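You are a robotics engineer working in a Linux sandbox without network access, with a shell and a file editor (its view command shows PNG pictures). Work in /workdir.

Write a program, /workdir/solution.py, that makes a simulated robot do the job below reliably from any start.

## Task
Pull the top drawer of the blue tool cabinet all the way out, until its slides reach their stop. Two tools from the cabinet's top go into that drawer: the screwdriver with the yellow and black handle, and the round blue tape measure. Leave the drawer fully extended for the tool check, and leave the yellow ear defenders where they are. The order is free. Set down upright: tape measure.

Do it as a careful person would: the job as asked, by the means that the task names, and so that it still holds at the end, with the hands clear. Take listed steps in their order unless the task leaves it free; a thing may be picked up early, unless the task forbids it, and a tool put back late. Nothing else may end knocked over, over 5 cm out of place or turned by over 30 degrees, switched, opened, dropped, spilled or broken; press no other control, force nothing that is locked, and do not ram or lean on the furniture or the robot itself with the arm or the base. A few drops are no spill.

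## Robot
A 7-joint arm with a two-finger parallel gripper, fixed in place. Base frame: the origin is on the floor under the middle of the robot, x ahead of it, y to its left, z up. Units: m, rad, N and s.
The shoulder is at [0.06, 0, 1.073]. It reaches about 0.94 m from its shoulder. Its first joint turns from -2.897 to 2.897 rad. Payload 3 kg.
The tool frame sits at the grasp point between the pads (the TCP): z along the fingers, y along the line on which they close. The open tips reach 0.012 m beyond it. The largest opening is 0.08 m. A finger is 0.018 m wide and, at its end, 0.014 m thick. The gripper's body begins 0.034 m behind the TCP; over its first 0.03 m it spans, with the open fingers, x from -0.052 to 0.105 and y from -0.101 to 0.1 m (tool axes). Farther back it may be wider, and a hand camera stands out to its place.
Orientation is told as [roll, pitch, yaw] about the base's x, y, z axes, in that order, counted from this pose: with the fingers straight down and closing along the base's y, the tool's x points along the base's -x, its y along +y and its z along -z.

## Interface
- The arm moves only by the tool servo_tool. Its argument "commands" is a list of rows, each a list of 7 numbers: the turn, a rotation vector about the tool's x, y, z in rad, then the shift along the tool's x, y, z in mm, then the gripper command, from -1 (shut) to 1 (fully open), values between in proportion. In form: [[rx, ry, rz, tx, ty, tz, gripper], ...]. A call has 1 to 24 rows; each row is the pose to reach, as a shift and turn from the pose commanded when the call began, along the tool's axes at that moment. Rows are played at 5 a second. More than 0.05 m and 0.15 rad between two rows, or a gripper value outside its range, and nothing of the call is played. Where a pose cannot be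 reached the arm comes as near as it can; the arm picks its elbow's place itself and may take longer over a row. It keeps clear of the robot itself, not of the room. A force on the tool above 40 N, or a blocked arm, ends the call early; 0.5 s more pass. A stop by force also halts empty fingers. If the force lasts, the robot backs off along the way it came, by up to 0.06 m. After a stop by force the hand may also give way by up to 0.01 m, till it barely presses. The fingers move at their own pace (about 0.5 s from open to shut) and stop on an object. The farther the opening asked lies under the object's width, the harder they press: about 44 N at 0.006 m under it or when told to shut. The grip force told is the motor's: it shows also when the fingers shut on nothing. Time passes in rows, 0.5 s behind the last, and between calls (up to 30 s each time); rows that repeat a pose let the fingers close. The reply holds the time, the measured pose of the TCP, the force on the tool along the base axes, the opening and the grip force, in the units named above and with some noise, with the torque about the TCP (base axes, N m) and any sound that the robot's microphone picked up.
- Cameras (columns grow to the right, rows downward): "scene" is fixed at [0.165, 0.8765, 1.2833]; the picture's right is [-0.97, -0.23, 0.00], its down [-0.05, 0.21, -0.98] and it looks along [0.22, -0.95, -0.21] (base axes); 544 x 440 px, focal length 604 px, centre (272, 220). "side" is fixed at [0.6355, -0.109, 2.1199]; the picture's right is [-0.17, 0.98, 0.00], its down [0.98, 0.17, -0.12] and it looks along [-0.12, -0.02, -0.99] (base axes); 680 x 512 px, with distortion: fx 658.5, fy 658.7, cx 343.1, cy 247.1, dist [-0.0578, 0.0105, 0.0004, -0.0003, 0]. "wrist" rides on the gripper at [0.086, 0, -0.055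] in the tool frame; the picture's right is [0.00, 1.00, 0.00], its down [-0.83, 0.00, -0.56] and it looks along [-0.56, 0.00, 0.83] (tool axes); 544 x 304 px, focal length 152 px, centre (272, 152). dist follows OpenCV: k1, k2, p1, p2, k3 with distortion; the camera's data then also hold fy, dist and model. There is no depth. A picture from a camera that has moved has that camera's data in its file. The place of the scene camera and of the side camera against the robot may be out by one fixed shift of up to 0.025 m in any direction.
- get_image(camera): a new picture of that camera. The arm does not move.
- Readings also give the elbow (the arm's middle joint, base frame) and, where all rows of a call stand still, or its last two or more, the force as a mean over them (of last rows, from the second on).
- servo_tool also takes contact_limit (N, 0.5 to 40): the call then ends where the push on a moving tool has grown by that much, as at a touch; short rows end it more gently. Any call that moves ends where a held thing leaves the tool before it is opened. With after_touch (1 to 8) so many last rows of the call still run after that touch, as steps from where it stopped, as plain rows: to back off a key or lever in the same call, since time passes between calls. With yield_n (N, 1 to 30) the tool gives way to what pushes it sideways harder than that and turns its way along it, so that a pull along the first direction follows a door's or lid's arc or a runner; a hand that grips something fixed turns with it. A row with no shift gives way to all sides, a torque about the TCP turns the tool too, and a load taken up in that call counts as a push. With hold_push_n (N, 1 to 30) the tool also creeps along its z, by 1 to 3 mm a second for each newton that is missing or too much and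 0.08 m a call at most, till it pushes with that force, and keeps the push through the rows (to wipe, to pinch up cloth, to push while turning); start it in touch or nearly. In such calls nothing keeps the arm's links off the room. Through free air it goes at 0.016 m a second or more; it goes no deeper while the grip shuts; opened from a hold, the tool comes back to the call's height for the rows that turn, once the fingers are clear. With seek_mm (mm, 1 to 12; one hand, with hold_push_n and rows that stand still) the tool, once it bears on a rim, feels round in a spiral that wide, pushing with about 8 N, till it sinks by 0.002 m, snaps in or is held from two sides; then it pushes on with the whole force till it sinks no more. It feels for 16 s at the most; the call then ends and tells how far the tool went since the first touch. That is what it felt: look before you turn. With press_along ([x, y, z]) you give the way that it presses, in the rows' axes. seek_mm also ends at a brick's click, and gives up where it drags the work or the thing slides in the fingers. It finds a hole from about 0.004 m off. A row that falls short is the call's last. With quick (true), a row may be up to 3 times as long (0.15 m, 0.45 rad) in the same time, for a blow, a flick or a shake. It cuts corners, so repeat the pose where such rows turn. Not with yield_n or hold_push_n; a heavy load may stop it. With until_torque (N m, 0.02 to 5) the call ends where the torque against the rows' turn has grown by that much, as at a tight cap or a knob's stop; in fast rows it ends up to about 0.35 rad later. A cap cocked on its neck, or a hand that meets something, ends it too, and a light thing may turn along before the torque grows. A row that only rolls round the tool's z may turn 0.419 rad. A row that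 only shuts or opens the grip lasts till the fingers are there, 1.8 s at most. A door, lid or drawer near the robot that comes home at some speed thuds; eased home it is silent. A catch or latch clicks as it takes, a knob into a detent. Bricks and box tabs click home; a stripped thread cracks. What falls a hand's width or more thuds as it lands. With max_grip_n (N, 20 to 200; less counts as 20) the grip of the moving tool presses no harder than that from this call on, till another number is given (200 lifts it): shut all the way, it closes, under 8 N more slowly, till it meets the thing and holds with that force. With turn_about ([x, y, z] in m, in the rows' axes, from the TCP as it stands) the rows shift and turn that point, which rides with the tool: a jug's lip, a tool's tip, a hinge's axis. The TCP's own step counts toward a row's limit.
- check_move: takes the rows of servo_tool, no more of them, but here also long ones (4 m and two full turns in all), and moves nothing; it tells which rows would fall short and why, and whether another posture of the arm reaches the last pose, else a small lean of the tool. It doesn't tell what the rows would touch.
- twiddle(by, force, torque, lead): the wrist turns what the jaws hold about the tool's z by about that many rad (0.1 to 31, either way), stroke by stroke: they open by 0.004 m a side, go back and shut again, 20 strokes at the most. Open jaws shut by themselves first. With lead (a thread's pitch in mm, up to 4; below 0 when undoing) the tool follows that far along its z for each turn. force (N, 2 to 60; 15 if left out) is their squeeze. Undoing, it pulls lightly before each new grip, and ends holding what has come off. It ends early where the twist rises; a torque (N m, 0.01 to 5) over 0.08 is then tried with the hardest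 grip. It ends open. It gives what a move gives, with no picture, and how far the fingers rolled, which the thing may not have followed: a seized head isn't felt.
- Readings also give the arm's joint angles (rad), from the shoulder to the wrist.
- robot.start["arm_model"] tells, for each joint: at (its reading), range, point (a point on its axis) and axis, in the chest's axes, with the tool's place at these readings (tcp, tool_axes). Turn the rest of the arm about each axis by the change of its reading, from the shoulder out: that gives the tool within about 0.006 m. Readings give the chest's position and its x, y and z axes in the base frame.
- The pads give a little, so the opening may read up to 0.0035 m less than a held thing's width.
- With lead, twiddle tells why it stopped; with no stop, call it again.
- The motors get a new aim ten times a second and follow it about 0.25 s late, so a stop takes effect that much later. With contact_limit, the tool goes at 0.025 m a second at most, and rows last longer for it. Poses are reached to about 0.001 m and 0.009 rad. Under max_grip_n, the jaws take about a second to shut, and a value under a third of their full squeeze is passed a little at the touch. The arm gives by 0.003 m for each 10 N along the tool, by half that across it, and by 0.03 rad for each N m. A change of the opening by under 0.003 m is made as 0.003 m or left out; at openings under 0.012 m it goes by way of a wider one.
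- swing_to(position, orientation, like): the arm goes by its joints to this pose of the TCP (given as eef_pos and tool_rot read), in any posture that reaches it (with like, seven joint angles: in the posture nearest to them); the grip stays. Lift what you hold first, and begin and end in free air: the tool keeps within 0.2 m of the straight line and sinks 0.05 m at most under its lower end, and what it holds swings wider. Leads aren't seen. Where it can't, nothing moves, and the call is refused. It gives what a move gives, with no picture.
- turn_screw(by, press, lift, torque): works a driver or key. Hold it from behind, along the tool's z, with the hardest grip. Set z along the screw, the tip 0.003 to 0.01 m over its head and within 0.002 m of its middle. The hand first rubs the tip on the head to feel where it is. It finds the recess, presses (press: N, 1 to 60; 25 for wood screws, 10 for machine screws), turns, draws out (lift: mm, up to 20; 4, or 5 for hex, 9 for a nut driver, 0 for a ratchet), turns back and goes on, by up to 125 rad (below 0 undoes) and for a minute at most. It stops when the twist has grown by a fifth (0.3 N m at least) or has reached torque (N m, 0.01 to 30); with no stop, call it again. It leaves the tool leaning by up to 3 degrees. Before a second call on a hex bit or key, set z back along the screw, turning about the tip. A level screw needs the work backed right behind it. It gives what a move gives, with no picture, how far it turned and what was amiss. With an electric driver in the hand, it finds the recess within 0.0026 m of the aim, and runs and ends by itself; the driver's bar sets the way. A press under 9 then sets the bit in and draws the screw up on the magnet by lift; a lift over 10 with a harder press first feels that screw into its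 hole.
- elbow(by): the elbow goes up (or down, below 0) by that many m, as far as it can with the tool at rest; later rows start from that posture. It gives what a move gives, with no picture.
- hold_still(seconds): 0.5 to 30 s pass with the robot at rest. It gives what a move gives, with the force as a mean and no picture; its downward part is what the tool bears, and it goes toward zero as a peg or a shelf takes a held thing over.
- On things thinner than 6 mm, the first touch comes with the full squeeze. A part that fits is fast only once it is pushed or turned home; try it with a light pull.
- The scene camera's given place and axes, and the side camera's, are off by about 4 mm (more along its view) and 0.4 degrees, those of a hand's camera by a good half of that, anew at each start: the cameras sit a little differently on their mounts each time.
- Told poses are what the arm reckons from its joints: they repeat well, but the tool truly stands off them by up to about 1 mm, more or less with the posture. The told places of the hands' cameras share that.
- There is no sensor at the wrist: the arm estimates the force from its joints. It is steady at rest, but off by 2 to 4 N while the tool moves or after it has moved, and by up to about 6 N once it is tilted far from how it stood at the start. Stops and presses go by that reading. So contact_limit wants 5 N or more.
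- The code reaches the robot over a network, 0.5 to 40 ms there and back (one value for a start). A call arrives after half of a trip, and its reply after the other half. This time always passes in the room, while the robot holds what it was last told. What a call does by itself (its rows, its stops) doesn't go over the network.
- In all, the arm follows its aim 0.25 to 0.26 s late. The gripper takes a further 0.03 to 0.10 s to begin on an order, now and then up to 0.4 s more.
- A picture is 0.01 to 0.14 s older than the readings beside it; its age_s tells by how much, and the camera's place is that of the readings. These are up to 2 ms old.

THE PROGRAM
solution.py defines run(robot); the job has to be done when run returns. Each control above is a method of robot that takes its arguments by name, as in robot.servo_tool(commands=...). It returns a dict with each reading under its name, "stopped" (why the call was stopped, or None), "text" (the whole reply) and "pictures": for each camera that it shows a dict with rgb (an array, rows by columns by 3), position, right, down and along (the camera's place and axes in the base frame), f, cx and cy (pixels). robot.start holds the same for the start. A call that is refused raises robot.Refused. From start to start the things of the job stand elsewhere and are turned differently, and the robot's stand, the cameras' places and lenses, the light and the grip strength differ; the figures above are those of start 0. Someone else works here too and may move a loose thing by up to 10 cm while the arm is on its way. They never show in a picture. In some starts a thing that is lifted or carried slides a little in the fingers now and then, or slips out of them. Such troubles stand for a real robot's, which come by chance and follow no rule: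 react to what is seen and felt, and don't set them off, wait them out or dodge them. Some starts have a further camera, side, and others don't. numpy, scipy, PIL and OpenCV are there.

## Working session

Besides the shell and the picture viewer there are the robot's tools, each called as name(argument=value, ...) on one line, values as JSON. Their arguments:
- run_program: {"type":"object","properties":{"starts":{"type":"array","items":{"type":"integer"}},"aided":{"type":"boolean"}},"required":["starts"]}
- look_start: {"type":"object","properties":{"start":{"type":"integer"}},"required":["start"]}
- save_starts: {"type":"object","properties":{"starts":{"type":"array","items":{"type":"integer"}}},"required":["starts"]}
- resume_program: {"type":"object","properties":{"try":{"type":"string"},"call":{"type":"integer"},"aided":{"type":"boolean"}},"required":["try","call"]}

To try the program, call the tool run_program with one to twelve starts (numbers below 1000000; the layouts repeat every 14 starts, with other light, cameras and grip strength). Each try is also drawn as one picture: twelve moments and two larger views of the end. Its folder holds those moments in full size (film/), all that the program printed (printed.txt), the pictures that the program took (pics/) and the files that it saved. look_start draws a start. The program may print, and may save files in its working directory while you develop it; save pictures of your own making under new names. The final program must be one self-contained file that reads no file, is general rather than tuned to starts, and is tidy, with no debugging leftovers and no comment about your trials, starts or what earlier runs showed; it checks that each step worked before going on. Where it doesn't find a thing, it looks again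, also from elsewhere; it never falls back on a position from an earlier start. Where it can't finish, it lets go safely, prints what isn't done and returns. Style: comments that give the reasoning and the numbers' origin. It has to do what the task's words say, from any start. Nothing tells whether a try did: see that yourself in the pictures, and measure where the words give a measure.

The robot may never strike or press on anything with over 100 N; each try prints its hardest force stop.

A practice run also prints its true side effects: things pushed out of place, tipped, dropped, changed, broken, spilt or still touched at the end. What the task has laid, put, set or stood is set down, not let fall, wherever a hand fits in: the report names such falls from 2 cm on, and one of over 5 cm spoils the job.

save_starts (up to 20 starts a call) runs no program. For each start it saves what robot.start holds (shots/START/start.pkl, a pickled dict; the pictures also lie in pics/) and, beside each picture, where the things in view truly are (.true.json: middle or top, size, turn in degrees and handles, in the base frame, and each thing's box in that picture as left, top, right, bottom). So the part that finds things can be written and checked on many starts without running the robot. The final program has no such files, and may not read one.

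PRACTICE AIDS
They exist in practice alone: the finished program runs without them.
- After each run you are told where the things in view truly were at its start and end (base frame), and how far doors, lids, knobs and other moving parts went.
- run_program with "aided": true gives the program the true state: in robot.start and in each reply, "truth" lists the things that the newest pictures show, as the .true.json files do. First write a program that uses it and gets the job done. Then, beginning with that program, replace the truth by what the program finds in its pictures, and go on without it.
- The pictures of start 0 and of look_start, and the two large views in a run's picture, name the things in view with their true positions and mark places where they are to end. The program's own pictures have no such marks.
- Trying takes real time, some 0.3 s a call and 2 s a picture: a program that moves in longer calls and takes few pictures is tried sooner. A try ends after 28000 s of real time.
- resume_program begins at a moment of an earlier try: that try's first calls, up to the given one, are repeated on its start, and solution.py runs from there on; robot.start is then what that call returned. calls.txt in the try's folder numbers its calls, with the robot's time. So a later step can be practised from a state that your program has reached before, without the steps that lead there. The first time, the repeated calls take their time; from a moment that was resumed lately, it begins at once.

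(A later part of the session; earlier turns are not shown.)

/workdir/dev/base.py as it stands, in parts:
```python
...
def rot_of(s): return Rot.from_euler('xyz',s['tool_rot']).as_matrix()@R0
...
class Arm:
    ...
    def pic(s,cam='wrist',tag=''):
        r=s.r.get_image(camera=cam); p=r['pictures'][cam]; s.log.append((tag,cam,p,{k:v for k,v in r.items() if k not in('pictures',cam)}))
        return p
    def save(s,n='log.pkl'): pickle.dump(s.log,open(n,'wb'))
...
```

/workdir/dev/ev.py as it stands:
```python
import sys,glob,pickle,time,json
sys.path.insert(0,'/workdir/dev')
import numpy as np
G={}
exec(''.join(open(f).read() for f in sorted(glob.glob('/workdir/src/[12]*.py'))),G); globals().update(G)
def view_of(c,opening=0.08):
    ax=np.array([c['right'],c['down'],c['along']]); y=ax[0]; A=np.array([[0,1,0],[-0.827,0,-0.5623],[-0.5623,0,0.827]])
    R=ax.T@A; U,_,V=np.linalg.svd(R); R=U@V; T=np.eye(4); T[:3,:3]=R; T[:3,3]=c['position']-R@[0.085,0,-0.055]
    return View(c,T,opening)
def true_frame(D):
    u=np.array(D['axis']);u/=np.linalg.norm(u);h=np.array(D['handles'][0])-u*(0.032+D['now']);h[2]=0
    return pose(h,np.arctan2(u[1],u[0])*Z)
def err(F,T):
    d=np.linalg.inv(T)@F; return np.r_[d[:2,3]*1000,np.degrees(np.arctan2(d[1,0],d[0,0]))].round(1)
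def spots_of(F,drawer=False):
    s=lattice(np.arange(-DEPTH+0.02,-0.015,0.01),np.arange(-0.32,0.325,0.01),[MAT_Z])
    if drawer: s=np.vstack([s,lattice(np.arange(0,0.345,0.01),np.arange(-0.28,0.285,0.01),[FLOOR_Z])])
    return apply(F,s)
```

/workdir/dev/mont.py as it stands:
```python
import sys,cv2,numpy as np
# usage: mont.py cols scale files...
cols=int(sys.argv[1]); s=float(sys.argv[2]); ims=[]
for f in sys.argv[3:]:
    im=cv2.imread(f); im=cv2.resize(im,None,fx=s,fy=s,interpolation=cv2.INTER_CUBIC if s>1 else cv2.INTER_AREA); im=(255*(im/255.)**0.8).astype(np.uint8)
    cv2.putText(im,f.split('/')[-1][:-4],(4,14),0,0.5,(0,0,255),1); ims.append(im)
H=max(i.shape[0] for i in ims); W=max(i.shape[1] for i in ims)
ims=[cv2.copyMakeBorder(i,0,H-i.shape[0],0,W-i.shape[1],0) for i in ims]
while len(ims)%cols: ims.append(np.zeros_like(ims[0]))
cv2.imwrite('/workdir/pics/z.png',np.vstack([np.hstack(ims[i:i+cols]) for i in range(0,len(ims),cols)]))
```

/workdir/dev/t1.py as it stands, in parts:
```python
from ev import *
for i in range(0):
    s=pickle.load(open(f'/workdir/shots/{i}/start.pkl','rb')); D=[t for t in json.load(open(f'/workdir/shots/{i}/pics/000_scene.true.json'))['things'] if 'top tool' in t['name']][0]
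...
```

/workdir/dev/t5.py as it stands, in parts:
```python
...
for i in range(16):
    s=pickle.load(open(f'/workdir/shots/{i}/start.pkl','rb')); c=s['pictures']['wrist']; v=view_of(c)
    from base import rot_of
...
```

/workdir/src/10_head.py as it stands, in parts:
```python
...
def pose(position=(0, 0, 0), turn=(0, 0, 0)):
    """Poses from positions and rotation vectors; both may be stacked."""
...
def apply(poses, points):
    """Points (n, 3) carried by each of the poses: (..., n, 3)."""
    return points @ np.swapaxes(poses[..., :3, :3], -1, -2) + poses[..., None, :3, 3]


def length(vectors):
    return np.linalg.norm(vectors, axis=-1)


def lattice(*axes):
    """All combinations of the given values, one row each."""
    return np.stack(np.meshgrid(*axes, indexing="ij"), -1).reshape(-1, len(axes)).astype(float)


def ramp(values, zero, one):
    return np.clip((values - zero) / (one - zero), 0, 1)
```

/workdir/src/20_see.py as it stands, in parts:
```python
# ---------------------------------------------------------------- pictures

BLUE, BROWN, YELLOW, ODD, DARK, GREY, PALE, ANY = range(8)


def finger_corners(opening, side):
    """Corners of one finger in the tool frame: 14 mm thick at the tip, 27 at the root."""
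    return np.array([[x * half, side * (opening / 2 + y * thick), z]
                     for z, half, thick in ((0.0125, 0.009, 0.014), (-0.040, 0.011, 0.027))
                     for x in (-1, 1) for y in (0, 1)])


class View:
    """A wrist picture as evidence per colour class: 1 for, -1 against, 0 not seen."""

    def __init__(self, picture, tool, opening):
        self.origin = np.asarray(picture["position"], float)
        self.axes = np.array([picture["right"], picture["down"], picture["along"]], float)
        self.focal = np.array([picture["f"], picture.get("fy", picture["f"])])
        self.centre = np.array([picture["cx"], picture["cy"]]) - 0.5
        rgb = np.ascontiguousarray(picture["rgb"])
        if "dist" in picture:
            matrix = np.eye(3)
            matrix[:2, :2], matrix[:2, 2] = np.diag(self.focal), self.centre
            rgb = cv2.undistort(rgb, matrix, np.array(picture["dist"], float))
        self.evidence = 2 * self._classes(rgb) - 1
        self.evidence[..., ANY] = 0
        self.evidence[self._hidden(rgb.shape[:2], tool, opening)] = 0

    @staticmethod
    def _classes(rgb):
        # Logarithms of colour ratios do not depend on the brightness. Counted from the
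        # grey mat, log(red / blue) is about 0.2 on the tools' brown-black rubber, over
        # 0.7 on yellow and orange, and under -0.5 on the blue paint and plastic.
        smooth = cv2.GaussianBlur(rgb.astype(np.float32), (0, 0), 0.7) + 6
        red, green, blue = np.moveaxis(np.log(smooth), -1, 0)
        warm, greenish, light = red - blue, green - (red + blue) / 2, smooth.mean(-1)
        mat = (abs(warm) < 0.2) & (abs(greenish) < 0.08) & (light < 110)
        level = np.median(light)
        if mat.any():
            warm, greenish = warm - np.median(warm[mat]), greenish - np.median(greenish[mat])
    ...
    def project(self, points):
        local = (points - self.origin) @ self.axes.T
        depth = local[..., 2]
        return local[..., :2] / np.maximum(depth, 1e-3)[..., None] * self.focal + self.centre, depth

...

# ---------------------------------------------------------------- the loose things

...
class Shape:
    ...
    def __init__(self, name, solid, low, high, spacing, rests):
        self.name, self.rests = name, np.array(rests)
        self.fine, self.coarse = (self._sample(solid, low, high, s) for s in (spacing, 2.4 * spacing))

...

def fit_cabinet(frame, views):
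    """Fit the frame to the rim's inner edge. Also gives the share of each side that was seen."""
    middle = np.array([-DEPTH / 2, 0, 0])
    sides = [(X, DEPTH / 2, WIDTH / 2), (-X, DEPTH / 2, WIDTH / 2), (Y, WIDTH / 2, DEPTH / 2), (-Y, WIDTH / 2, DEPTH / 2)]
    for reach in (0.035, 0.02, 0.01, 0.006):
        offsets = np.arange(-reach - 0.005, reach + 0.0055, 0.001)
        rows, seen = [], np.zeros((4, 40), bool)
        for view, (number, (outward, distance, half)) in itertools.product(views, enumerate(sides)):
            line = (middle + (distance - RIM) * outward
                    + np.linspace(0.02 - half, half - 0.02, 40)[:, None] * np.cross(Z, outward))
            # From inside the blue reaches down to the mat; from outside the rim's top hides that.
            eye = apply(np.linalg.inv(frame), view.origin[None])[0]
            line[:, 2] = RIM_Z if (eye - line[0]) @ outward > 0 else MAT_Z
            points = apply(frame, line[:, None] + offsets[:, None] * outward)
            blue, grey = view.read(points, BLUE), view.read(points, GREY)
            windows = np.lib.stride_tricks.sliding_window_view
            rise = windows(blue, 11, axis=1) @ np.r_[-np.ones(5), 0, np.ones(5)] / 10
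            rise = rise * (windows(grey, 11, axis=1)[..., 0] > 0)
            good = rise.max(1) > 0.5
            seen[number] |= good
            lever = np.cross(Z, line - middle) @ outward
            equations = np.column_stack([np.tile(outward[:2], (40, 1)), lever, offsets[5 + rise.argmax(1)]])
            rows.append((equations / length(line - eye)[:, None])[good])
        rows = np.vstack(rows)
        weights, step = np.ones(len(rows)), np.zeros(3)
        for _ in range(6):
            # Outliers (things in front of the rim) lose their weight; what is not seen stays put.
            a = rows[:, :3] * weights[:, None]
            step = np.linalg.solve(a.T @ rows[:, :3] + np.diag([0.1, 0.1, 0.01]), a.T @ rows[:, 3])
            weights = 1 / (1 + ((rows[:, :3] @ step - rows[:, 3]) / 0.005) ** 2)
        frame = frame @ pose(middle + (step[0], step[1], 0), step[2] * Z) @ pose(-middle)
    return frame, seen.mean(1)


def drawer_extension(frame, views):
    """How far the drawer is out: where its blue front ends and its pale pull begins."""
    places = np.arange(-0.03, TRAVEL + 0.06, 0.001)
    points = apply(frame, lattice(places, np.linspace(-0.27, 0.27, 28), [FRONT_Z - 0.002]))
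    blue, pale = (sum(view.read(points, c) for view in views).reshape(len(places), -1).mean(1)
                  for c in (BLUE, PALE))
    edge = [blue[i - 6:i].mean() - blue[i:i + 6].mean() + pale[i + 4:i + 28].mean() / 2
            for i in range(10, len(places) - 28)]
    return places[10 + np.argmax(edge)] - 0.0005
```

View /workdir/pics/z.png

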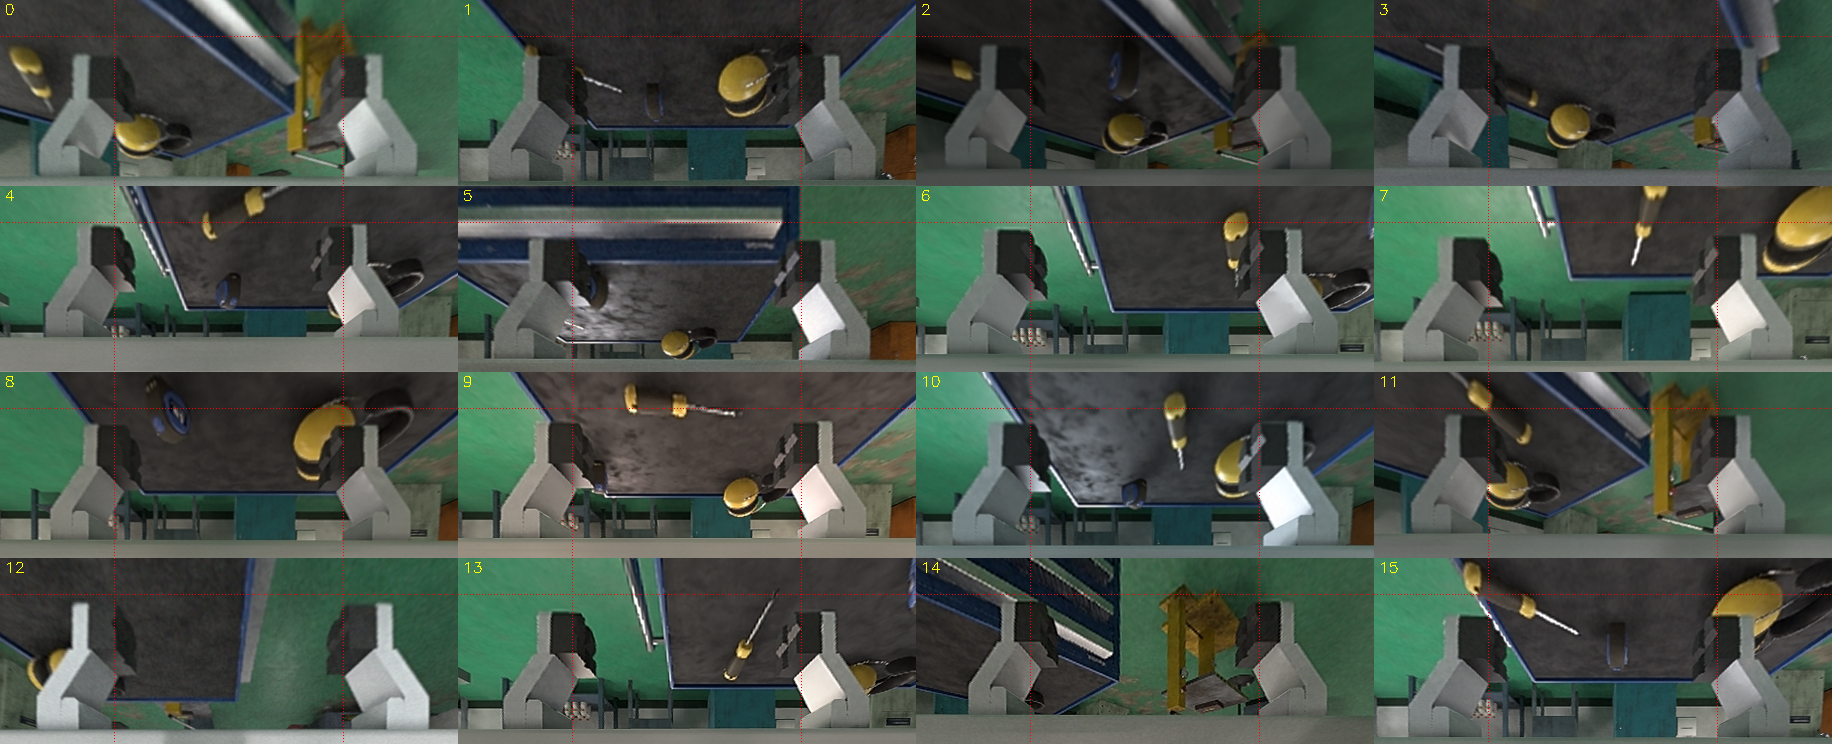

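save_starts(starts=[20,21,22,23,24,25,26,27,28,29,30,31,32,33,34,35,36,37,38,39])

```text
shots/20: start.pkl, pics/000_scene.true.json, pics/000_wrist.true.json, pics/000_side.true.json
shots/21: start.pkl, pics/000_scene.true.json, pics/000_wrist.true.json, pics/000_side.true.json
shots/22: start.pkl, pics/000_scene.true.json, pics/000_wrist.true.json, pics/000_side.true.json
shots/23: start.pkl, pics/000_scene.true.json, pics/000_wrist.true.json, pics/000_side.true.json
shots/24: start.pkl, pics/000_scene.true.json, pics/000_wrist.true.json, pics/000_side.true.json
shots/25: start.pkl, pics/000_scene.true.json, pics/000_wrist.true.json, pics/000_side.true.json
shots/26: start.pkl, pics/000_scene.true.json, pics/000_wrist.true.json, pics/000_side.true.json
shots/27: start.pkl, pics/000_scene.true.json, pics/000_wrist.true.json, pics/000_side.true.json
shots/28: start.pkl, pics/000_scene.true.json, pics/000_wrist.true.json, pics/000_side.true.json
shots/29: start.pkl, pics/000_scene.true.json, pics/000_wrist.true.json, pics/000_side.true.json
shots/30: start.pkl, pics/000_scene.true.json, pics/000_wrist.true.json, pics/000_side.true.json
shots/31: start.pkl, pics/000_scene.true.json, pics/000_wrist.true.json, pics/000_side.true.json
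shots/32: start.pkl, pics/000_scene.true.json, pics/000_wrist.true.json, pics/000_side.true.json
shots/33: start.pkl, pics/000_scene.true.json, pics/000_wrist.true.json, pics/000_side.true.json
shots/34: start.pkl, pics/000_scene.true.json, pics/000_wrist.true.json, pics/000_side.true.json
shots/35: start.pkl, pics/000_scene.true.json, pics/000_wrist.true.json, pics/000_side.true.json
shots/36: start.pkl, pics/000_scene.true.json, pics/000_wrist.true.json, pics/000_side.true.json
shots/37: start.pkl, pics/000_scene.true.json, pics/000_wrist.true.json, pics/000_side.true.json
shots/38: start.pkl, pics/000_scene.true.json, pics/000_wrist.true.json, pics/000_side.true.json
shots/39: start.pkl, pics/000_scene.true.json, pics/000_wrist.true.json, pics/000_side.true.json
```

```bash
cd /workdir/dev && cat > t6.py <<'EOF'
from ev import *
from base import rot_of
from scipy.optimize import minimize
D=[]
for i in range(40):
    s=pickle.load(open(f'/workdir/shots/{i}/start.pkl','rb')); c=s['pictures']['wrist']; v=view_of(c); T=pose(s['eef_pos']); T[:3,:3]=rot_of(s)
    D.append((np.log(c['rgb'].astype(np.float32).mean(-1)+8),v,T))
st=0.0002
Yy,Zz=np.meshgrid(np.arange(-0.07,0.07,st),np.arange(0.015,-0.03,-st)); P=np.c_[np.full(Yy.size,0.009),Yy.ravel(),Zz.ravel()]
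def rect(d,e):
    g,v,T=d; px=v.project(apply(T,P-e))[0].reshape(*Yy.shape,2).astype(np.float32); return cv2.remap(g,px[...,0],px[...,1],cv2.INTER_LINEAR)
M=(abs(Yy)>0.041)&(abs(Yy)<0.054)&(Zz<0.004)&(Zz>-0.02)
def nz(a):
    o=[]
    for h in (Yy<0,Yy>0): b=a[M&h]; o.append((b-b.mean())/b.std())
    return np.concatenate(o)
E=np.zeros((40,3)); tm=rect(D[9],E[9])
for it in range(3):
    t=nz(tm)
    for i,d in enumerate(D):
        f=lambda e:-(nz(rect(d,e/1000))*t).mean()
        if it==0:
            c=lattice([-3,0,3],[-4,-2,0,2,4],[-4,0,4]); E[i]=c[np.argmin([f(e) for e in c])]/1000
        r=minimize(f,E[i]*1000,method='Nelder-Mead',options=dict(initial_simplex=E[i]*1000+np.vstack([np.zeros(3),np.eye(3)]),xatol=0.1,fatol=1e-3)); E[i]=r.x/1000
    E-=E.mean(0); tm=np.mean([rect(d,e) for d,e in zip(D,E)],0)
A=np.array([[0,1,0],[-0.827,0,-0.5623],[-0.5623,0,0.827]])
print((E@A.T*1000).round(1)[:14],(E@A.T*1000).std(0)); np.save('E.npy',E)
im=cv2.resize(((tm-tm.min())/(tm.max()-tm.min())*255).astype(np.uint8),None,fx=2.6,fy=2.6,interpolation=cv2.INTER_CUBIC); im=cv2.cvtColor(im,cv2.COLOR_GRAY2BGR)
for y in np.arange(-0.065,0.07,0.005): im[::5,int((y+0.07)/st*2.6+1)]=(0,0,255); cv2.putText(im,'%d'%round(y*1000),(int((y+0.07)/st*2.6),12),0,0.4,(0,255,255))
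for z in np.arange(0.01,-0.029,-0.005): im[int((0.015-z)/st*2.6+1),::5]=(0,0,255); cv2.putText(im,'%d'%round(z*1000),(900,int((0.015-z)/st*2.6)),0,0.4,(0,255,255))
cv2.imwrite('/workdir/pics/z.png',im)
EOF
time python t6.py
```

```text
[[-0.4 -2.2  1.3]
 [ 1.1 -1.4  4.3]
 [ 1.5  0.5  0.9]
 [ 0.1  0.2  0.3]
 [ 1.7 -0.6 -9.1]
 [ 1.  -1.6  0.7]
 [ 0.3  1.4  1.8]
 [ 1.4 -0.2  3.1]
 [-1.4 -3.  -3.1]
 [ 0.5 -1.9 -2.8]
 [-0.7 -0.3  2.3]
 [ 0.9  0.1 -2.8]
 [-2.   0.4  2.4]
 [-0.4 -2.4 -1.2]] [1.25647372 1.42239054 2.8983344 ]
real	0m41.824s
user	1m21.523s
sys	0m0.367s
```

View /workdir/pics/z.png

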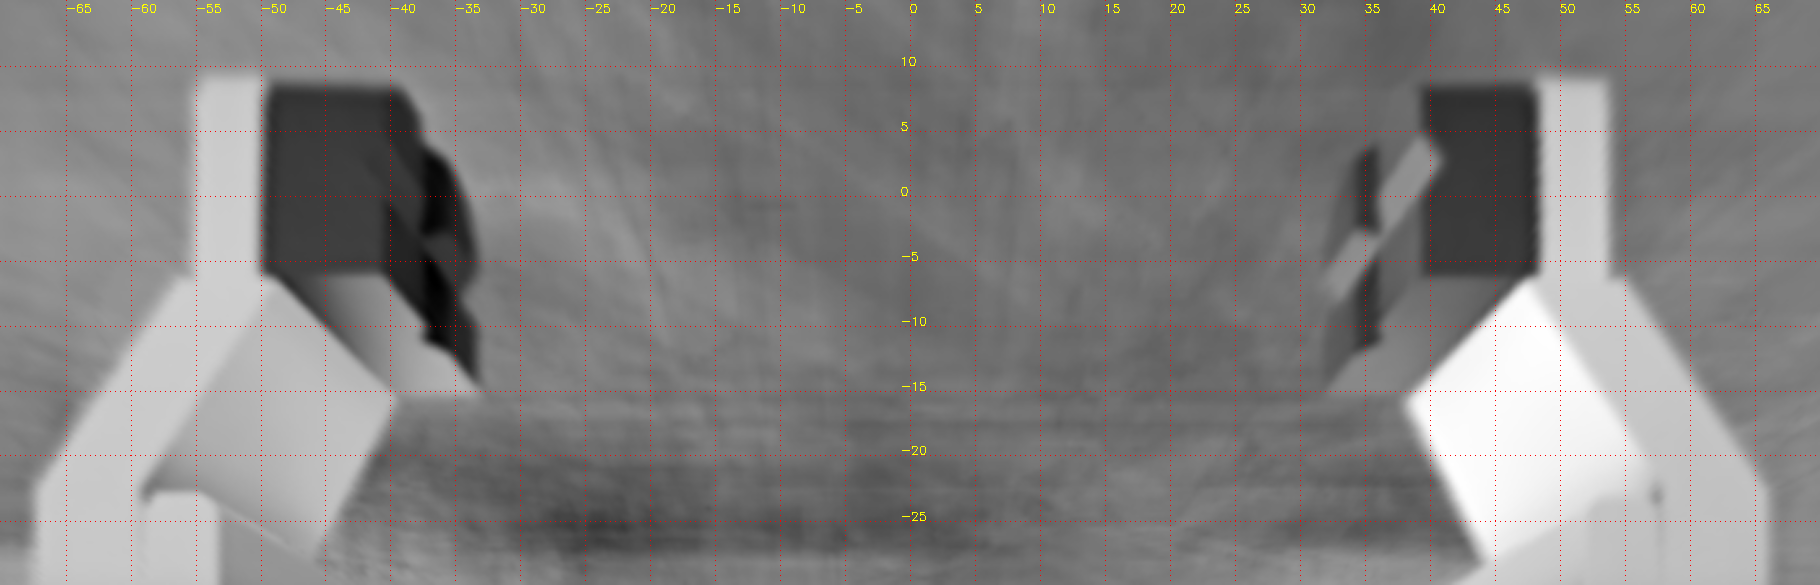

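```bash
cd /workdir && python - <<'EOF'
s=open('src/20_see.py').read()
a=s.index('# ---------------------------------------------------------------- pictures'); b=s.index('# ---------------------------------------------------------------- the loose things')
s='''

# ---------------------------------------------------------------- pictures

# Colour classes, then two plain measures: log brightness, and blue less red.
BLUE, BROWN, YELLOW, ORANGE, ODD, DARK, GREY, PALE, ANY, LIGHT, BLUENESS = range(11)


def finger_corners(opening, side):
    """Corners of one finger in the tool frame: 14 mm thick at the tip, 27 at the root."""
    return np.array([[x * half, side * (opening / 2 + y * thick), z]
                     for z, half, thick in ((0.0125, 0.009, 0.014), (-0.006, 0.009, 0.015),
                                            (-0.022, 0.010, 0.027), (-0.040, 0.011, 0.027))
                     for x in (-1, 1) for y in (0, 1)])


class View:
    """A wrist picture as evidence per colour class: 1 for, -1 against, 0 not seen.

    mount is the camera's shift from its told place, along its own axes.
    """

    def __init__(self, picture, tool, opening, mount=(0, 0, 0)):
        self.tool = tool
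        self.axes = np.array([picture["right"], picture["down"], picture["along"]], float)
        self.origin = np.add(picture["position"], mount @ self.axes)
        self.focal = np.array([picture["f"], picture.get("fy", picture["f"])])
        self.centre = np.array([picture["cx"], picture["cy"]]) - 0.5
        rgb = np.ascontiguousarray(picture["rgb"])
        if "dist" in picture:
            matrix = np.eye(3)
            matrix[:2, :2], matrix[:2, 2] = np.diag(self.focal), self.centre
            rgb = cv2.undistort(rgb, matrix, np.array(picture["dist"], float))
        self.evidence = self._evidence(rgb)
        self.evidence[self._hidden(rgb.shape[:2], opening), :LIGHT] = 0

    @staticmethod
    def _evidence(rgb):
        # Logarithms of colour ratios do not depend on the brightness. Counted from the
        # grey mat, log(red / blue) is about 0.2 on the tools' brown-black rubber, over
        # 0.7 on yellow and orange, and under -0.5 on the blue paint and plastic.
        smooth = cv2.GaussianBlur(rgb.astype(np.float32), (0, 0), 0.7) + 6
        red, green, blue = np.moveaxis(np.log(smooth), -1, 0)
        warm, greenish, light = red - blue, green - (red + blue) / 2, smooth.mean(-1)
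        mat = (abs(warm) < 0.2) & (abs(greenish) < 0.08) & (light < 110)
        level = np.median(light)
        if mat.any():
            warm, greenish = warm - np.median(warm[mat]), greenish - np.median(greenish[mat])
            level = np.median(light[mat])
        around = cv2.medianBlur(np.clip(light, 1, 255).astype(np.uint8), 15)
        strong = ramp(warm, 0.40, 0.65)
        # Red exceeds green by about a fifth on yellow and by over half on orange.
        yellow = ramp(red - green, 0.42, 0.30)
        classes = {BLUE: ramp(-warm, 0.10, 0.40) * ramp(-warm / 2 - greenish, 0.0, 0.12),
                   BROWN: ramp(warm, 0.05, 0.14) * (1 - strong),
                   YELLOW: strong * yellow,
                   ORANGE: strong * (1 - yellow),
                   ODD: ramp(abs(np.log(light / around)), 0.10, 0.35),
                   DARK: ramp(light / level, 0.85, 0.55),
                   GREY: ramp(abs(warm), 0.22, 0.10) * ramp(greenish, 0.13, 0.07),
                   PALE: ramp(light / level, 1.2, 1.7) * ramp(abs(warm), 0.30, 0.15)}
        evidence = np.zeros(warm.shape + (BLUENESS + 1,), np.float32)
        for colour, share in classes.items():
            evidence[..., colour] = 2 * share - 1
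        evidence[..., LIGHT] = np.log(light)
        evidence[..., BLUENESS] = -warm * light / level
        return evidence

    def _hidden(self, size, opening):
        """The pixels behind the fingers and the gripper's body, and the border."""
        hidden = np.ones(size, np.uint8)
        hidden[1:-1, 1:-1] = 0
        body = lattice([-0.03, 0.03], [-0.1, 0.1], [-0.036, -0.05])
        for corners in (finger_corners(opening, -1), finger_corners(opening, 1), body):
            pixels = self.project(apply(self.tool, corners))[0]
            cv2.fillConvexPoly(hidden, cv2.convexHull(pixels.round().astype(np.int32)), 1)
        return cv2.dilate(hidden, np.ones((3, 3), np.uint8)) > 0

    def project(self, points):
        local = (points - self.origin) @ self.axes.T
        depth = local[..., 2]
        return local[..., :2] / np.maximum(depth, 1e-3)[..., None] * self.focal + self.centre, depth

    def read(self, points, colour):
        """The evidence for a colour (one, or one per point) where the points appear."""
        pixels, depth = self.project(points)
        rows, columns, _ = self.evidence.shape
        x = np.clip(pixels[..., 0], 0, columns - 1.001)
        y = np.clip(pixels[..., 1], 0, rows - 1.001)
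        i, j = y.astype(int), x.astype(int)
        y, x, seen = y - i, x - j, self.evidence
        upper = seen[i, j, colour] * (1 - x) + seen[i, j + 1, colour] * x
        lower = seen[i + 1, j, colour] * (1 - x) + seen[i + 1, j + 1, colour] * x
        return (upper * (1 - y) + lower * y) * (depth > 0.01)


def camera_mount(view, opening):
    """How far the camera sits off its told place, from where it sees the fingers.

    It is often 3 mm and at times 9. The dark pads have sharp edges against the pale
    metal; they are given by their ends (outward from the pad's face, along the
    finger) and a step to their pale side.
    """
    edges = [((9.0, -5.0), (9.0, 7.5), (0.9, 0)), ((1.0, -6.0), (5.0, -6.0), (0, -0.9)),
             ((7.5, -6.8), (3.0, -11.3), (0.6, -0.6))]
    pale, dark = (np.vstack([np.linspace(a, b, 8) + sign * np.array(step) for a, b, step in edges]) / 1000
                  for sign in (1, -1))
    # The jaws' middle lies 0.8 mm beside the told TCP.
    pale, dark = (apply(view.tool, np.array([(0.009, side * (opening / 2 + y) - 0.0008, z)
                                             for side in (-1, 1) for y, z in points]))
                  for points in (pale, dark))
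    mount = np.zeros(3)
    for step, count in ((0.001, 6), (0.0002, 5)):
        mounts = mount + lattice(*[np.arange(-count, count + 1) * step] * 3) * (1, 1, 2)
        shifts = (mounts @ view.axes)[:, None]
        contrast = view.read(pale - shifts, LIGHT) - view.read(dark - shifts, LIGHT)
        mount = mounts[np.argmax(np.tanh(contrast).sum(1))]
    return mount


'''+s[b:]
a=s.index('def fit_cabinet'); b=s.index('def drawer_extension')
s=s[:a]+'''def fit_cabinet(frame, views):
    """Fit the frame to the rim's inner edge. Also gives the share of each side that was seen."""
    middle = np.array([-DEPTH / 2, 0, 0])
    sides = [(sign * axis, distance, half) for sign in (1, -1)
             for axis, distance, half in ((X, DEPTH / 2, WIDTH / 2), (Y, WIDTH / 2, DEPTH / 2))]
    for reach in (0.04, 0.02, 0.01):
        offsets = np.arange(-reach, reach, 0.0005)
        rows, seen = [], np.zeros((4, 40), bool)
        for view, (number, (outward, distance, half)) in itertools.product(views, enumerate(sides)):
            line = (middle + (distance - RIM) * outward + RIM_Z * Z
                    + np.linspace(0.02 - half, half - 0.02, 40)[:, None] * np.cross(Z, outward))
            rays = line - apply(np.linalg.inv(frame), view.origin[None])
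            # Seen from inside, the blue goes on down the rim's dim inner face, so the edge
            # may show anywhere on that face: half of it is taken off, half is doubt.
            face = np.maximum(rays @ outward / abs(rays[:, 2]), 0) * (RIM_Z - MAT_Z) / 2
            pixel = length(rays) ** 2 / abs(rays[:, 2]) / view.focal[0]
            points = apply(frame, line[:, None] + (offsets - face[:, None])[..., None] * outward)
            step = np.minimum(pixel, 0.004)[:, None, None] * (frame[:3, :3] @ outward)
            rise = view.read(points + step, BLUENESS) - view.read(points - step, BLUENESS)
            rise *= (view.read(points + step, BLUE) > 0) & (view.read(points - 2.5 * step, GREY) > 0)
            good = rise.max(1) > 0.15
            seen[number] |= good
            rows.append(np.column_stack([np.tile(outward[:2], (40, 1)), np.cross(Z, line - middle) @ outward,
                                         offsets[rise.argmax(1)], 0.001 + pixel / 2 + face])[good])
        slopes, misses, doubts = np.hsplit(np.vstack(rows), [3, 4])
        weights = doubts ** -2
        for _ in range(8):
            # Outliers (things in front of the rim) lose their weight; what is not seen stays put.
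            change = np.linalg.solve((slopes * weights).T @ slopes + 1e3 * np.eye(3), (slopes * weights).T @ misses)
            weights = 1 / (doubts ** 2 + (slopes @ change - misses) ** 2)
        u, v, yaw = change[:, 0]
        frame = frame @ pose(middle + (u, v, 0), yaw * Z) @ pose(-middle)
    return frame, seen.mean(1)


'''+s[b:]
open('src/20_see.py','w').write(s)
EOF
cd dev && python - <<'EOF'
s=open('ev.py').read()
s=s.replace("def view_of(c,opening=0.08):","def view_of(c,opening=0.08,cal=True):").replace("R@[0.085,0,-0.055]","R@[0.0851,-0.0008,-0.0548]").replace("    return View(c,T,opening)","    v=View(c,T,opening)\n    if cal is False: return v\n    return View(c,T,opening,camera_mount(v,opening) if cal is True else cal)")
open('ev.py','w').write(s)
EOF
cat > t7.py <<'EOF'
from ev import *
E=np.load('E.npy'); A=np.array([[0,1,0],[-0.827,0,-0.5623],[-0.5623,0,0.827]]); d=[]
for i in range(40):
    s=pickle.load(open(f'/workdir/shots/{i}/start.pkl','rb')); v=view_of(s['pictures']['wrist'],cal=False); d.append((camera_mount(v,0.08)-A@E[i])*1000)
d=np.array(d); print(d.mean(0),d.std(0),abs(d).max(0))
EOF
python t7.py; sed -i 's/^for i in range(0):/for i in range(20):/' t1.py; python t1.py
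```

```text
[ 0.035 -0.025  0.16 ] [0.19401366 0.25593265 0.25779456] [0.43121625 0.99535343 0.72625437]
0 [13.8  7.5  1. ] [-2.3 -2.4 -0.1] [0.98 0.98 0.22 0.95] -0.0005 0.4
1 [10. -0.  0.] [-1.4  5.5  0.5] [0.95 0.25 0.5  0.3 ] 0.0005 0.3
2 [ 6.  15.3  1. ] [-1.1 -0.3  0.1] [0.85 0.95 0.02 0.18] -0.0025 0.3
3 [10.2 11.1  1. ] [ 0.7 -2.  -0.1] [0.7  0.98 0.38 0.65] -0.0005 0.3
4 [ 9.4 -6.  -4. ] [1.3 0.2 0.1] [0.98 0.38 0.12 0.68] 0.0005 0.3
5 [-0. -0.  0.] [-5.4  0.4 -0.2] [0.7  0.25 0.   0.8 ] 0.0005 0.3
6 [10. -0.  0.] [ 1.  -0.9  0.2] [0.98 0.95 0.52 0.98] -0.0005 0.4
7 [ 9.4 26.   4. ] [3.5 1.5 0.4] [0.98 0.98 0.6  0.02] -0.0005 0.3
8 [ 9.4 -6.  -4. ] [ 0.3 -0.4 -0.1] [0.9  0.35 0.78 0.6 ] -0.0005 0.3
9 [10. -0.  0.] [0.5 4.1 0.3] [0.95 0.32 0.32 0.48] -0.0025 0.4
10 [ 9.4 -6.  -4. ] [-0.6  3.7  0. ] [0.95 0.15 0.45 0.45] -0.0005 0.3
11 [3.9 3.3 1. ] [-1.  -3.1 -0.1] [0.98 0.95 0.25 0.92] -0.0005 0.3
12 [-0.1 18.   2. ] [-1.7 -0.5  0.1] [0.95 0.98 0.62 0.  ] 0.0075 0.3
13 [ 9.4  4.  -4. ] [-1.6  0.7 -0. ] [0.92 0.98 0.4  0.  ] 0.0005 0.3
14 [20.8  0.5  1. ] [ 1.  -7.4 -0.3] [0.75 0.92 0.   0.4 ] -0.0005 0.3
15 [-0. -0.  0.] [-1.3 -0.9  0.2] [0.98 0.82 0.65 0.78] -0.0005 0.3
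16 [20.8  0.5  1. ] [ 1.2 -7.5 -0.3] [0.88 0.95 0.08 0.55] -0.0005 0.3
17 [-217.6  349.9   93. ] [-217.6  349.9   93. ] [0. 0. 0. 0.] 0.0085 0.3
18 [-0. 10.  0.] [-4.5  0.7 -0.4] [0.7  0.98 0.38 0.57] -0.0015 0.3
19 [ 9.4 36.   4. ] [-2.6 -0.4 -0.1] [0.65 0.95 0.22 0.52] -0.0005 0.3
0 [-1.2  0.1  0.1] [-1.4 -1.2  0. ] [0.92 0.98 0.82 0.98] 0.0095 0.3755
    tape measure [-0.9 -1.6  1.7] 0.41 1.0 | [-1.1 -0.9  3.9] 0.55 1.3
    flat screwdriver [190.4 180.7 146.4] 0.32 1.0 | [169.9 166.1 177.3] 0.19 0.4
    ear defenders [ -4.1 -49.5   0.6] 0.56 1.0 | [ -4.1 -49.5   0.6] 0.56 0.4
2 [-1.4  0.  -0.1] [-0.9 -0.  -0.1] [0.9  0.98 0.98 1.  ] 0.0075 0.3745
    tape measure [ 0.8 -1.9  0.1] 0.62 1.0 | [-0.1 -1.7  0.1] 0.59 1.5
    flat screwdriver [ 411.5 -107.3   64.5] 0.34 1.0 | [383.1 -83.8  42.5] -0.03 0.5
    ear defenders [ -3.8 -52.1   1.2] 0.63 1.0 | [ -3.8 -52.1   1.2] 0.63 0.3
3 [ 0.3 -0.1 -0.1] [ 0.2 -0.6 -0.1] [0.92 0.88 0.7  0.98] 0.0155 0.3765
    tape measure [-0.2 -2.   0.3] 0.52 1.0 | [ 1.3 -1.2  0.7] 0.64 1.4
    flat screwdriver [ 0.2 -0.8 -4.2] 0.78 1.0 | [ 1.4 -0.2 -2.9] 0.8 0.7
    ear defenders [-383.9  -99.  -161.1] 0.44
4 [-0.4  0.8 -0.1] [-0.3 -0.9 -0.1] [0.9  0.95 0.85 0.95] 0.0085 0.3735
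    tape measure [-0.5  0.4  0.7] 0.48 1.0 | [-0.3 -1.   3.8] 0.61 1.4
    flat screwdriver [-0.9  0.4  0.2] 0.79 1.0 | [-0.1  0.6  1.1] 0.77 0.5
    ear defenders [ -9.4 -52.3   0.1] 0.47 1.0 | [ -9.4 -52.3   0.1] 0.47 0.4
5 [-1.  1.  0.] [-0.9  0.   0.1] [0.95 0.98 0.7  0.98] 0.0085 0.3685
    tape measure [ 1.  -0.5  1.8] 0.59 1.0 | [1.3 0.4 0.9] 0.57 1.7
    flat screwdriver [-0.8  1.8 -0. ] 0.64 1.0 | [-0.   0.6 -0.9] 0.54 0.7
    ear defenders [-388.2  -98.9 -161.6] 0.52
6 [-1.7 -0.1  0.1] [-1.3  0.2  0.2] [0.88 0.9  0.8  0.98] 0.0095 0.3755
    tape measure [ 0.2 -0.6  2.1] 0.53 1.0 | [-0.  -0.9  0.7] 0.62 1.8
    flat screwdriver [ 0.  -0.5 -0.6] 0.71 1.0 | [ 1.7 -0.6 -0.6] 0.73 0.5
    ear defenders [-350.9  -99.7 -161.2] 0.44
7 [0.2 2.8 0.2] [0.  0.7 0.2] [0.88 0.95 0.98 0.98] 0.0095 0.3725
    tape measure [-3.   0.8  1.2] 0.51 1.0 | [-1.7  0.8  3.9] 0.61 1.4
    flat screwdriver [ 65.4 307.7  12.9] 0.41 1.0 | [ 50.4 290.   31.7] 0.11 0.5
    ear defenders [ -7.8 -50.9   2.4] 0.56 1.0 | [ -7.8 -50.9   2.4] 0.56 0.4
```

```bash
cd /workdir && python - <<'EOF'
s=open('src/20_see.py').read()
s=s.replace("(spacing, 2.4 * spacing)","(spacing, 3.3 * spacing)").replace("[:120]]","[:400]]")
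open('src/20_see.py','w').write(s)
EOF
cd dev && sed -i 's/^for i in range(20):/for i in range(17,40):/' t1.py; python t1.py; cd ..; python dev/mont.py 2 1.5 shots/17/pics/000_wrist.png shots/31/pics/000_wrist.png
```

```text
17 [-217.6  349.9   93. ] [-217.6  349.9   93. ] [0. 0. 0. 0.] 0.0085 0.3
18 [-0. 10.  0.] [-4.5  0.7 -0.4] [0.7  0.98 0.38 0.57] -0.0015 0.4
19 [ 9.4 36.   4. ] [-2.6 -0.4 -0.1] [0.65 0.95 0.22 0.52] -0.0005 0.4
20 [  9.4 -16.   -4. ] [-0.  -2.5 -0.2] [0.88 0.28 0.22 0.48] -0.0005 0.3
21 [ 9.4 -6.  -4. ] [-1.5  2.3 -0.3] [0.8  0.95 0.02 0.22] 0.0005 0.3
22 [-0. -0.  0.] [-2.2  2.9 -0. ] [0.82 0.45 0.57 0.45] -0.0005 0.3
23 [ 9.4 36.   4. ] [-0.9 -0.   0.1] [0.68 0.78 0.12 0.57] 0.0005 0.4
24 [10. -0.  0.] [-3.2  0.3  0.1] [0.98 0.25 0.05 0.48] -0.0015 0.4
25 [10.9 10.4  1. ] [ 1.8 -3.   0.4] [0.75 0.92 0.   0.28] -0.0035 0.3
26 [-0.1  8.   2. ] [-3.1 -1.1  0.1] [0.72 0.   0.28 0.75] 0.0005 0.3
27 [10. -0.  0.] [0.4 4.1 0.5] [0.78 0.25 0.1  0.48] -0.0015 0.3
28 [13.8  7.5  1. ] [ 2.6 -3.5  0.3] [0.98 0.95 0.   0.65] -0.0005 0.3
29 [10. 10.  0.] [-1.1  1.  -0. ] [0.68 0.88 0.55 0.52] 0.0005 0.4
30 [13.1  8.3  1. ] [-1.2 -2.  -0.3] [0.68 0.95 0.62 0.42] -0.0005 0.4
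31 [17.   2.1 -3. ] [-0.3 -1.  -0.1] [0.75 0.32 0.   0.  ] -0.0015 0.4
32 [ 19.4 -16.   -4. ] [-1.3  5.9  0.1] [0.75 0.25 0.02 0.65] 0.0005 0.4
33 [ 9.4 -6.  -4. ] [-2.2  3.3 -0.6] [0.65 0.   0.   0.57] 0.1135 0.4
34 [-0. -0.  0.] [-4.2 -2.3 -0.5] [0.92 0.28 0.02 0.28] -0.0015 0.4
35 [-0. 10.  0.] [-1.1  3.6  0.3] [0.98 0.98 0.5  0.88] 0.0005 0.4
36 [29.4 -6.  -4. ] [-1.5  6.2 -0.4] [0.68 0.02 0.   0.22] -0.0015 0.4
37 [10. -0.  0.] [ 1.2 -1.3  0.2] [0.98 0.75 0.55 0.98] -0.0005 0.4
38 [ 9.4 26.   4. ] [1.6 0.3 0.1] [0.98 0.95 0.2  0.62] -0.0005 0.4
39 [10.9 10.4  1. ] [-2.4 -0.4 -0.3] [0.85 0.98 0.32 0.95] -0.0015 0.4
0 [-1.2  0.1  0.1] [-1.4 -1.2  0. ] [0.92 0.98 0.82 0.98] 0.0095 0.3755
    tape measure [-0.9 -1.6  1.7] 0.41 1.0 | [-1.1 -0.9  3.9] 0.55 2.1
    flat screwdriver [190.4 180.7 146.4] 0.32 1.0 | [169.9 166.1 177.3] 0.19 0.6
    ear defenders [ -4.1 -49.5   0.6] 0.56 1.0 | [ -4.1 -49.5   0.6] 0.56 0.5
2 [-1.4  0.  -0.1] [-0.9 -0.  -0.1] [0.9  0.98 0.98 1.  ] 0.0075 0.3745
    tape measure [ 0.8 -1.9  0.1] 0.62 1.0 | [-0.1 -1.7  0.1] 0.59 2.2
    flat screwdriver [-2.2  0.3  2. ] 0.78 1.0 | [-1.3  0.5  2. ] 0.8 0.7
    ear defenders [ -3.8 -52.1   1.2] 0.63 1.0 | [ -3.8 -52.1   1.2] 0.63 0.5
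3 [ 0.3 -0.1 -0.1] [ 0.2 -0.6 -0.1] [0.92 0.88 0.7  0.98] 0.0155 0.3765
    tape measure [-0.2 -2.   0.3] 0.52 1.0 | [ 1.3 -1.2  0.7] 0.64 2.1
    flat screwdriver [ 0.2 -0.8 -4.2] 0.78 1.0 | [ 1.4 -0.2 -2.9] 0.8 0.6
    ear defenders [-383.9  -99.  -160.8] 0.44
4 [-0.4  0.8 -0.1] [-0.3 -0.9 -0.1] [0.9  0.95 0.85 0.95] 0.0085 0.3735
    tape measure [-0.5  0.4  0.7] 0.48 1.0 | [-0.3 -1.   3.8] 0.61 2.2
    flat screwdriver [ 203.3 -373.1 -100.5] 0.21 1.0 | [ 185.3 -380.4  -76.8] -0.07 0.5
    ear defenders [ -9.4 -52.4   0.1] 0.47 1.0 | [ -9.4 -52.4   0.1] 0.47 0.5
5 [-1.  1.  0.] [-0.9  0.   0.1] [0.95 0.98 0.7  0.98] 0.0085 0.3685
    tape measure [ 1.  -0.5  1.8] 0.59 1.0 | [1.3 0.4 0.9] 0.57 2.2
    flat screwdriver [-0.8  1.8 -0. ] 0.64 1.0 | [-0.   0.6 -0.9] 0.54 0.6
    ear defenders [-388.2  -98.9 -161.6] 0.52
6 [-1.7 -0.1  0.1] [-1.3  0.2  0.2] [0.88 0.9  0.8  0.98] 0.0095 0.3755
    tape measure [ 0.2 -0.6  2.2] 0.53 1.0 | [-0.  -0.8  0.9] 0.62 2.2
    flat screwdriver [ 0.  -0.5 -0.6] 0.71 1.0 | [ 1.7 -0.6 -0.6] 0.73 0.6
    ear defenders [-350.8  -99.6 -161.2] 0.44
7 [0.2 2.8 0.2] [0.  0.7 0.2] [0.88 0.95 0.98 0.98] 0.0095 0.3725
    tape measure [-3.   0.8  1.2] 0.51 1.0 | [-1.7  0.8  3.9] 0.61 2.1
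    flat screwdriver [-1.1 -1.6  0.2] 0.71 1.0 | [-0.7 -1.6 -0.7] 0.69 0.5
    ear defenders [ -7.7 -50.7   2.4] 0.55 1.0 | [ -7.7 -50.7   2.4] 0.55 0.4
```

View /workdir/pics/z.png

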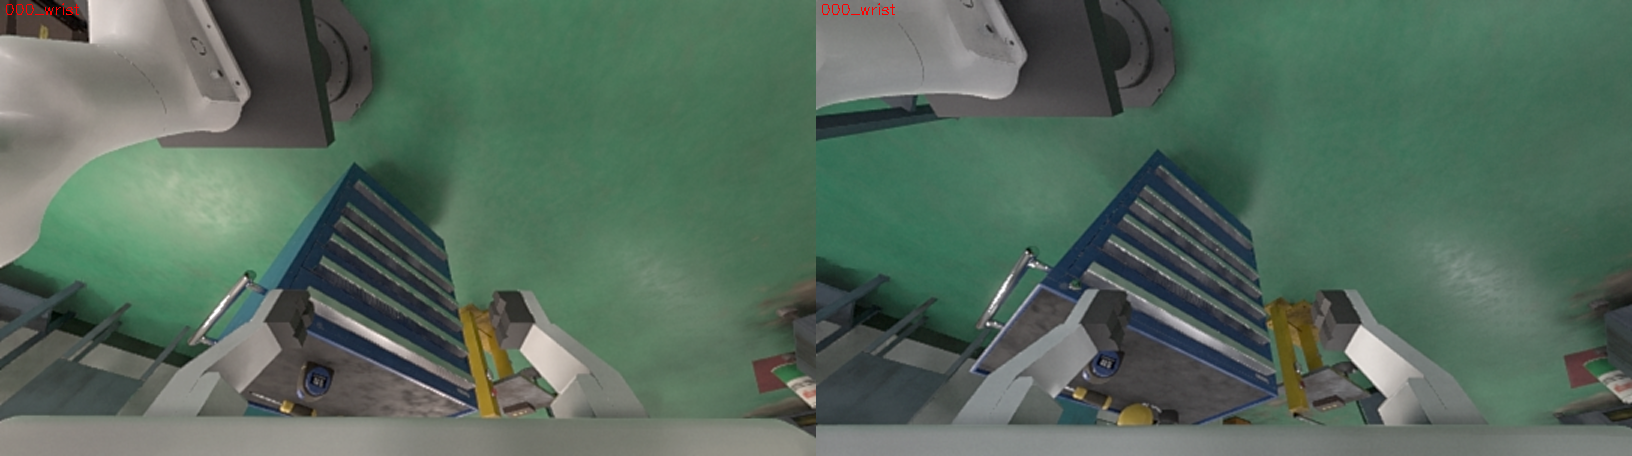

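```bash
cd /workdir && python - <<'EOF'
import pickle,numpy as np
s=pickle.load(open('shots/1/start.pkl','rb')); print([k for k in s]); m=s['arm_model']
for k,v in m.items(): print(k,v)
print(s['chest position'],s['eef_pos'],s['joint angles'],s['elbow'])
EOF
cat runs/006_start5/printed.txt | head -40; sed -n 1,12p runs/006_start5/calls.txt | cut -c1-260; cat summ.py; python summ.py | head -60
```

```text
['stopped', 'text', 'time_s', 'eef_pos', 'tool_rot', 'force', 'wrist_torque', 'opening', 'finger_force', 'joint angles', 'elbow', 'chest position', 'chest axes', 'pictures', 'arm_model']
at [0.90949, -0.3173, 0.03752, 1.91393, 0.01169, 1.54427, 0.94527]
range [[-2.86234, 2.86234], [-1.72788, 1.72788], [-2.86234, 2.86234], [0.10472, 3.03687], [-2.86234, 2.86234], [-0.57596, 3.12414], [-3.64774, 2.07694]]
point [[0.06, 0.0, 0.0], [0.06, 0.0, 0.0], [-0.0006, -0.0778, 0.3002], [0.0451, -0.0141, 0.3259], [0.2705, 0.2993, 0.3984], [0.2705, 0.2993, 0.3984], [0.3221, 0.3707, 0.2915]]
axis [[0.0, 0.0, 1.0], [-0.7891, 0.6142, 0.0], [-0.1916, -0.2462, 0.9501], [-0.8105, 0.5856, -0.0117], [0.5857, 0.8101, -0.026], [-0.8104, 0.5859, -0.0001], [0.0004, 0.0004, -1.0]]
slides [False, False, False, False, False, False, False]
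tcp [0.3221, 0.3707, 0.1915]
tool_axes [[-1.0, 0.0004, -0.0004], [0.0004, 1.0, 0.0004], [0.0004, 0.0004, -1.0]]
[-0.0001, -0.0001, 1.073] [0.322, 0.3708, 1.2648] [0.909, -0.318, 0.038, 1.915, 0.012, 1.545, 0.946] [0.0452, -0.0141, 1.3991]
mat z 0.9729 True [-0.1, -0.6, 0.2] [0.1, 0.06, 0.04]
rim z 0.983 True [-0.6, -0.1, -0.4] [0.05, -0.02, 0.12]
mat open z 0.9732 True [0.2, 0.9, 0.8] [-0.08, 0.17, 0.01]
rim inner u -0.007699999999999938
handle top z 0.9522 True [0.1, 0.0, 0.1] [-0.09, -0.08, 0.04]
lip outer u 0.04050000000000005
move [0.48  0.4   0.922] got [0.4864, 0.4005, 0.9345] F [10.3, -1.9, 22.6] q [0.7, 0.271, 0.061, 2.1, -0.054, 0.742, -0.764] stop None
move [0.48 0.4  1.1 ] got [0.4782, 0.4006, 1.0863] F [-0.4, -1.4, -2.8] q [0.672, 0.084, 0.094, 1.923, -0.007, 1.138, -0.796] stop None
cam up 30 z 0.9758 True [-1.3, 1.0, -1.9] [0.02, -0.19, -0.01]
cam up 45 z 0.9756 True [-2.8, 1.1, -1.4] [-0.02, -0.13, -0.15]
cam up 55 z 1.015 True [-3.6, -0.2, -3.8] [0.05, -0.41, -0.39]
cam up 65 z 1.0031 True [-3.3, 1.3, -3.0] [0.06, -0.37, -0.33]
cam up 75 z 0.9988 True [-4.1, 2.9, -2.5] [-0.04, -0.13, -0.48]
cam down 20 z 0.975 True [-0.7, -1.2, -0.3] [0.02, 0.1, 0.01]
cam down 30 z 0.9753 True [-2.7, -0.4, -1.3] [-0.06, -0.35, -0.15]
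cam down 40 z 0.9835 True [-1.6, 0.5, -3.1] [-0.06, -0.11, -0.18]
cam down 50 z 1.0018 True [-2.5, -1.2, -1.0] [-0.02, 0.01, -0.16]
roll 25 z 0.9777 True [-2.4, -1.0, -1.6] [0.06, -0.24, 0.07]
roll 35 z 0.9849 True [-2.4, -2.0, -2.1] [0.22, -0.36, -0.04]
swing [0.291, 0.588, 1.047, 2.138, -2.135, 1.73, 0.759] [0.4302, 0.5196, 1.0362] 184.2
GRIP [0.5097, 0.5199, 0.9181] [-5.37, -0.05, 0.22] 0.0238 20.7 [0.387, 0.869, 0.799, 1.963, -2.372, 1.712, 0.843]
[0.951, 0.944, 1.002, 2.061, -1.808, 2.307, 1.093] 0.375
0.1342 [2.6, 5.4, 1.9] 0.0241 None
move [0.1302 0.5198 0.9175] got [0.1342, 0.5198, 0.9175] F [6.2, 6.9, 1.7] q [0.951, 0.942, 1.0, 2.063, -1.808, 2.304, 1.093] stop None
0.1342 [6.2, 6.9, 1.7] 0.0238 None
move [0.1282 0.5198 0.9175] got [0.1342, 0.5198, 0.9175] F [10.2, 4.6, 2.0] q [0.953, 0.942, 1.0, 2.063, -1.808, 2.304, 1.093] stop None
0.1342 [10.2, 4.6, 2.0] 0.0238 None
move [0.1262 0.5198 0.9175] got [0.1342, 0.5198, 0.9175] F [13.9, 6.0, 1.9] q [0.953, 0.941, 1.0, 2.063, -1.808, 2.304, 1.093] stop None
0.1342 [13.9, 6.0, 1.9] 0.0238 None
move [0.1242 0.5198 0.9175] got [0.1342, 0.5198, 0.9175] F [17.5, 7.5, 1.6] q [0.955, 0.941, 0.998, 2.063, -1.806, 2.306, 1.093] stop None
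0.1342 [17.5, 7.5, 1.6] 0.0238 None
0.1341 [21.5, 5.3, 0.5] 0.0241 None
0.1333 [23.3, 6.5, 1.0] 0.0241 None
0.1315 [23.2, 6.8, 1.5] 0.0241 None
move [0.0882 0.5198 0.9175] got [0.078, 0.5187, 0.9156] F [-3.2, 3.8, -3.7] q [1.07, 0.995, 1.016, 1.993, -1.751, 2.377, 1.122] stop None
[-0.075, 1.239, 1.99, 1.805, -1.122, 1.871, 0.298]
floor z 0.8655 True [-0.6, -0.9, -0.2] [-0.07, -0.07, -0.06]
wall inner v -0.3007
wall top z 0.9241 True [0.2, -0.8, 0.8] [-0.03, -0.09, 0.02]
front top z 0.9437 True [0.4, -1.2, -1.1] [0.01, 0.14, 0.12]
1 2.7 s servo_tool
2 3.5 s servo_tool
3 4.2 s servo_tool
4 5.6 s servo_tool
5 9.5 s servo_tool
6 10.2 s servo_tool
7 10.9 s servo_tool
8 12.1 s servo_tool
9 12.8 s servo_tool
10 15.7 s servo_tool
11 16.4 s servo_tool
12 17.1 s servo_tool
import pickle,json,sys,glob,os
import numpy as np
for i in map(int,sys.argv[1:]):
    s=pickle.load(open(f'shots/{i}/start.pkl','rb'))
    th={}
    for f in glob.glob(f'shots/{i}/pics/*.true.json'):
        for t in json.load(open(f))['things']: th[t['name']]=t
    print('==',i,s['eef_pos'],s['tool_rot'],s['chest position'],list(s['pictures']), [ (c,p['rgb'].shape[:2],p['f'],np.round(p['position'],2).tolist(), p.get('model')) for c,p in s['pictures'].items()])
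    for n,t in th.items():
        print('   ',{k:v for k,v in t.items() if k not in('box','moves')})
```

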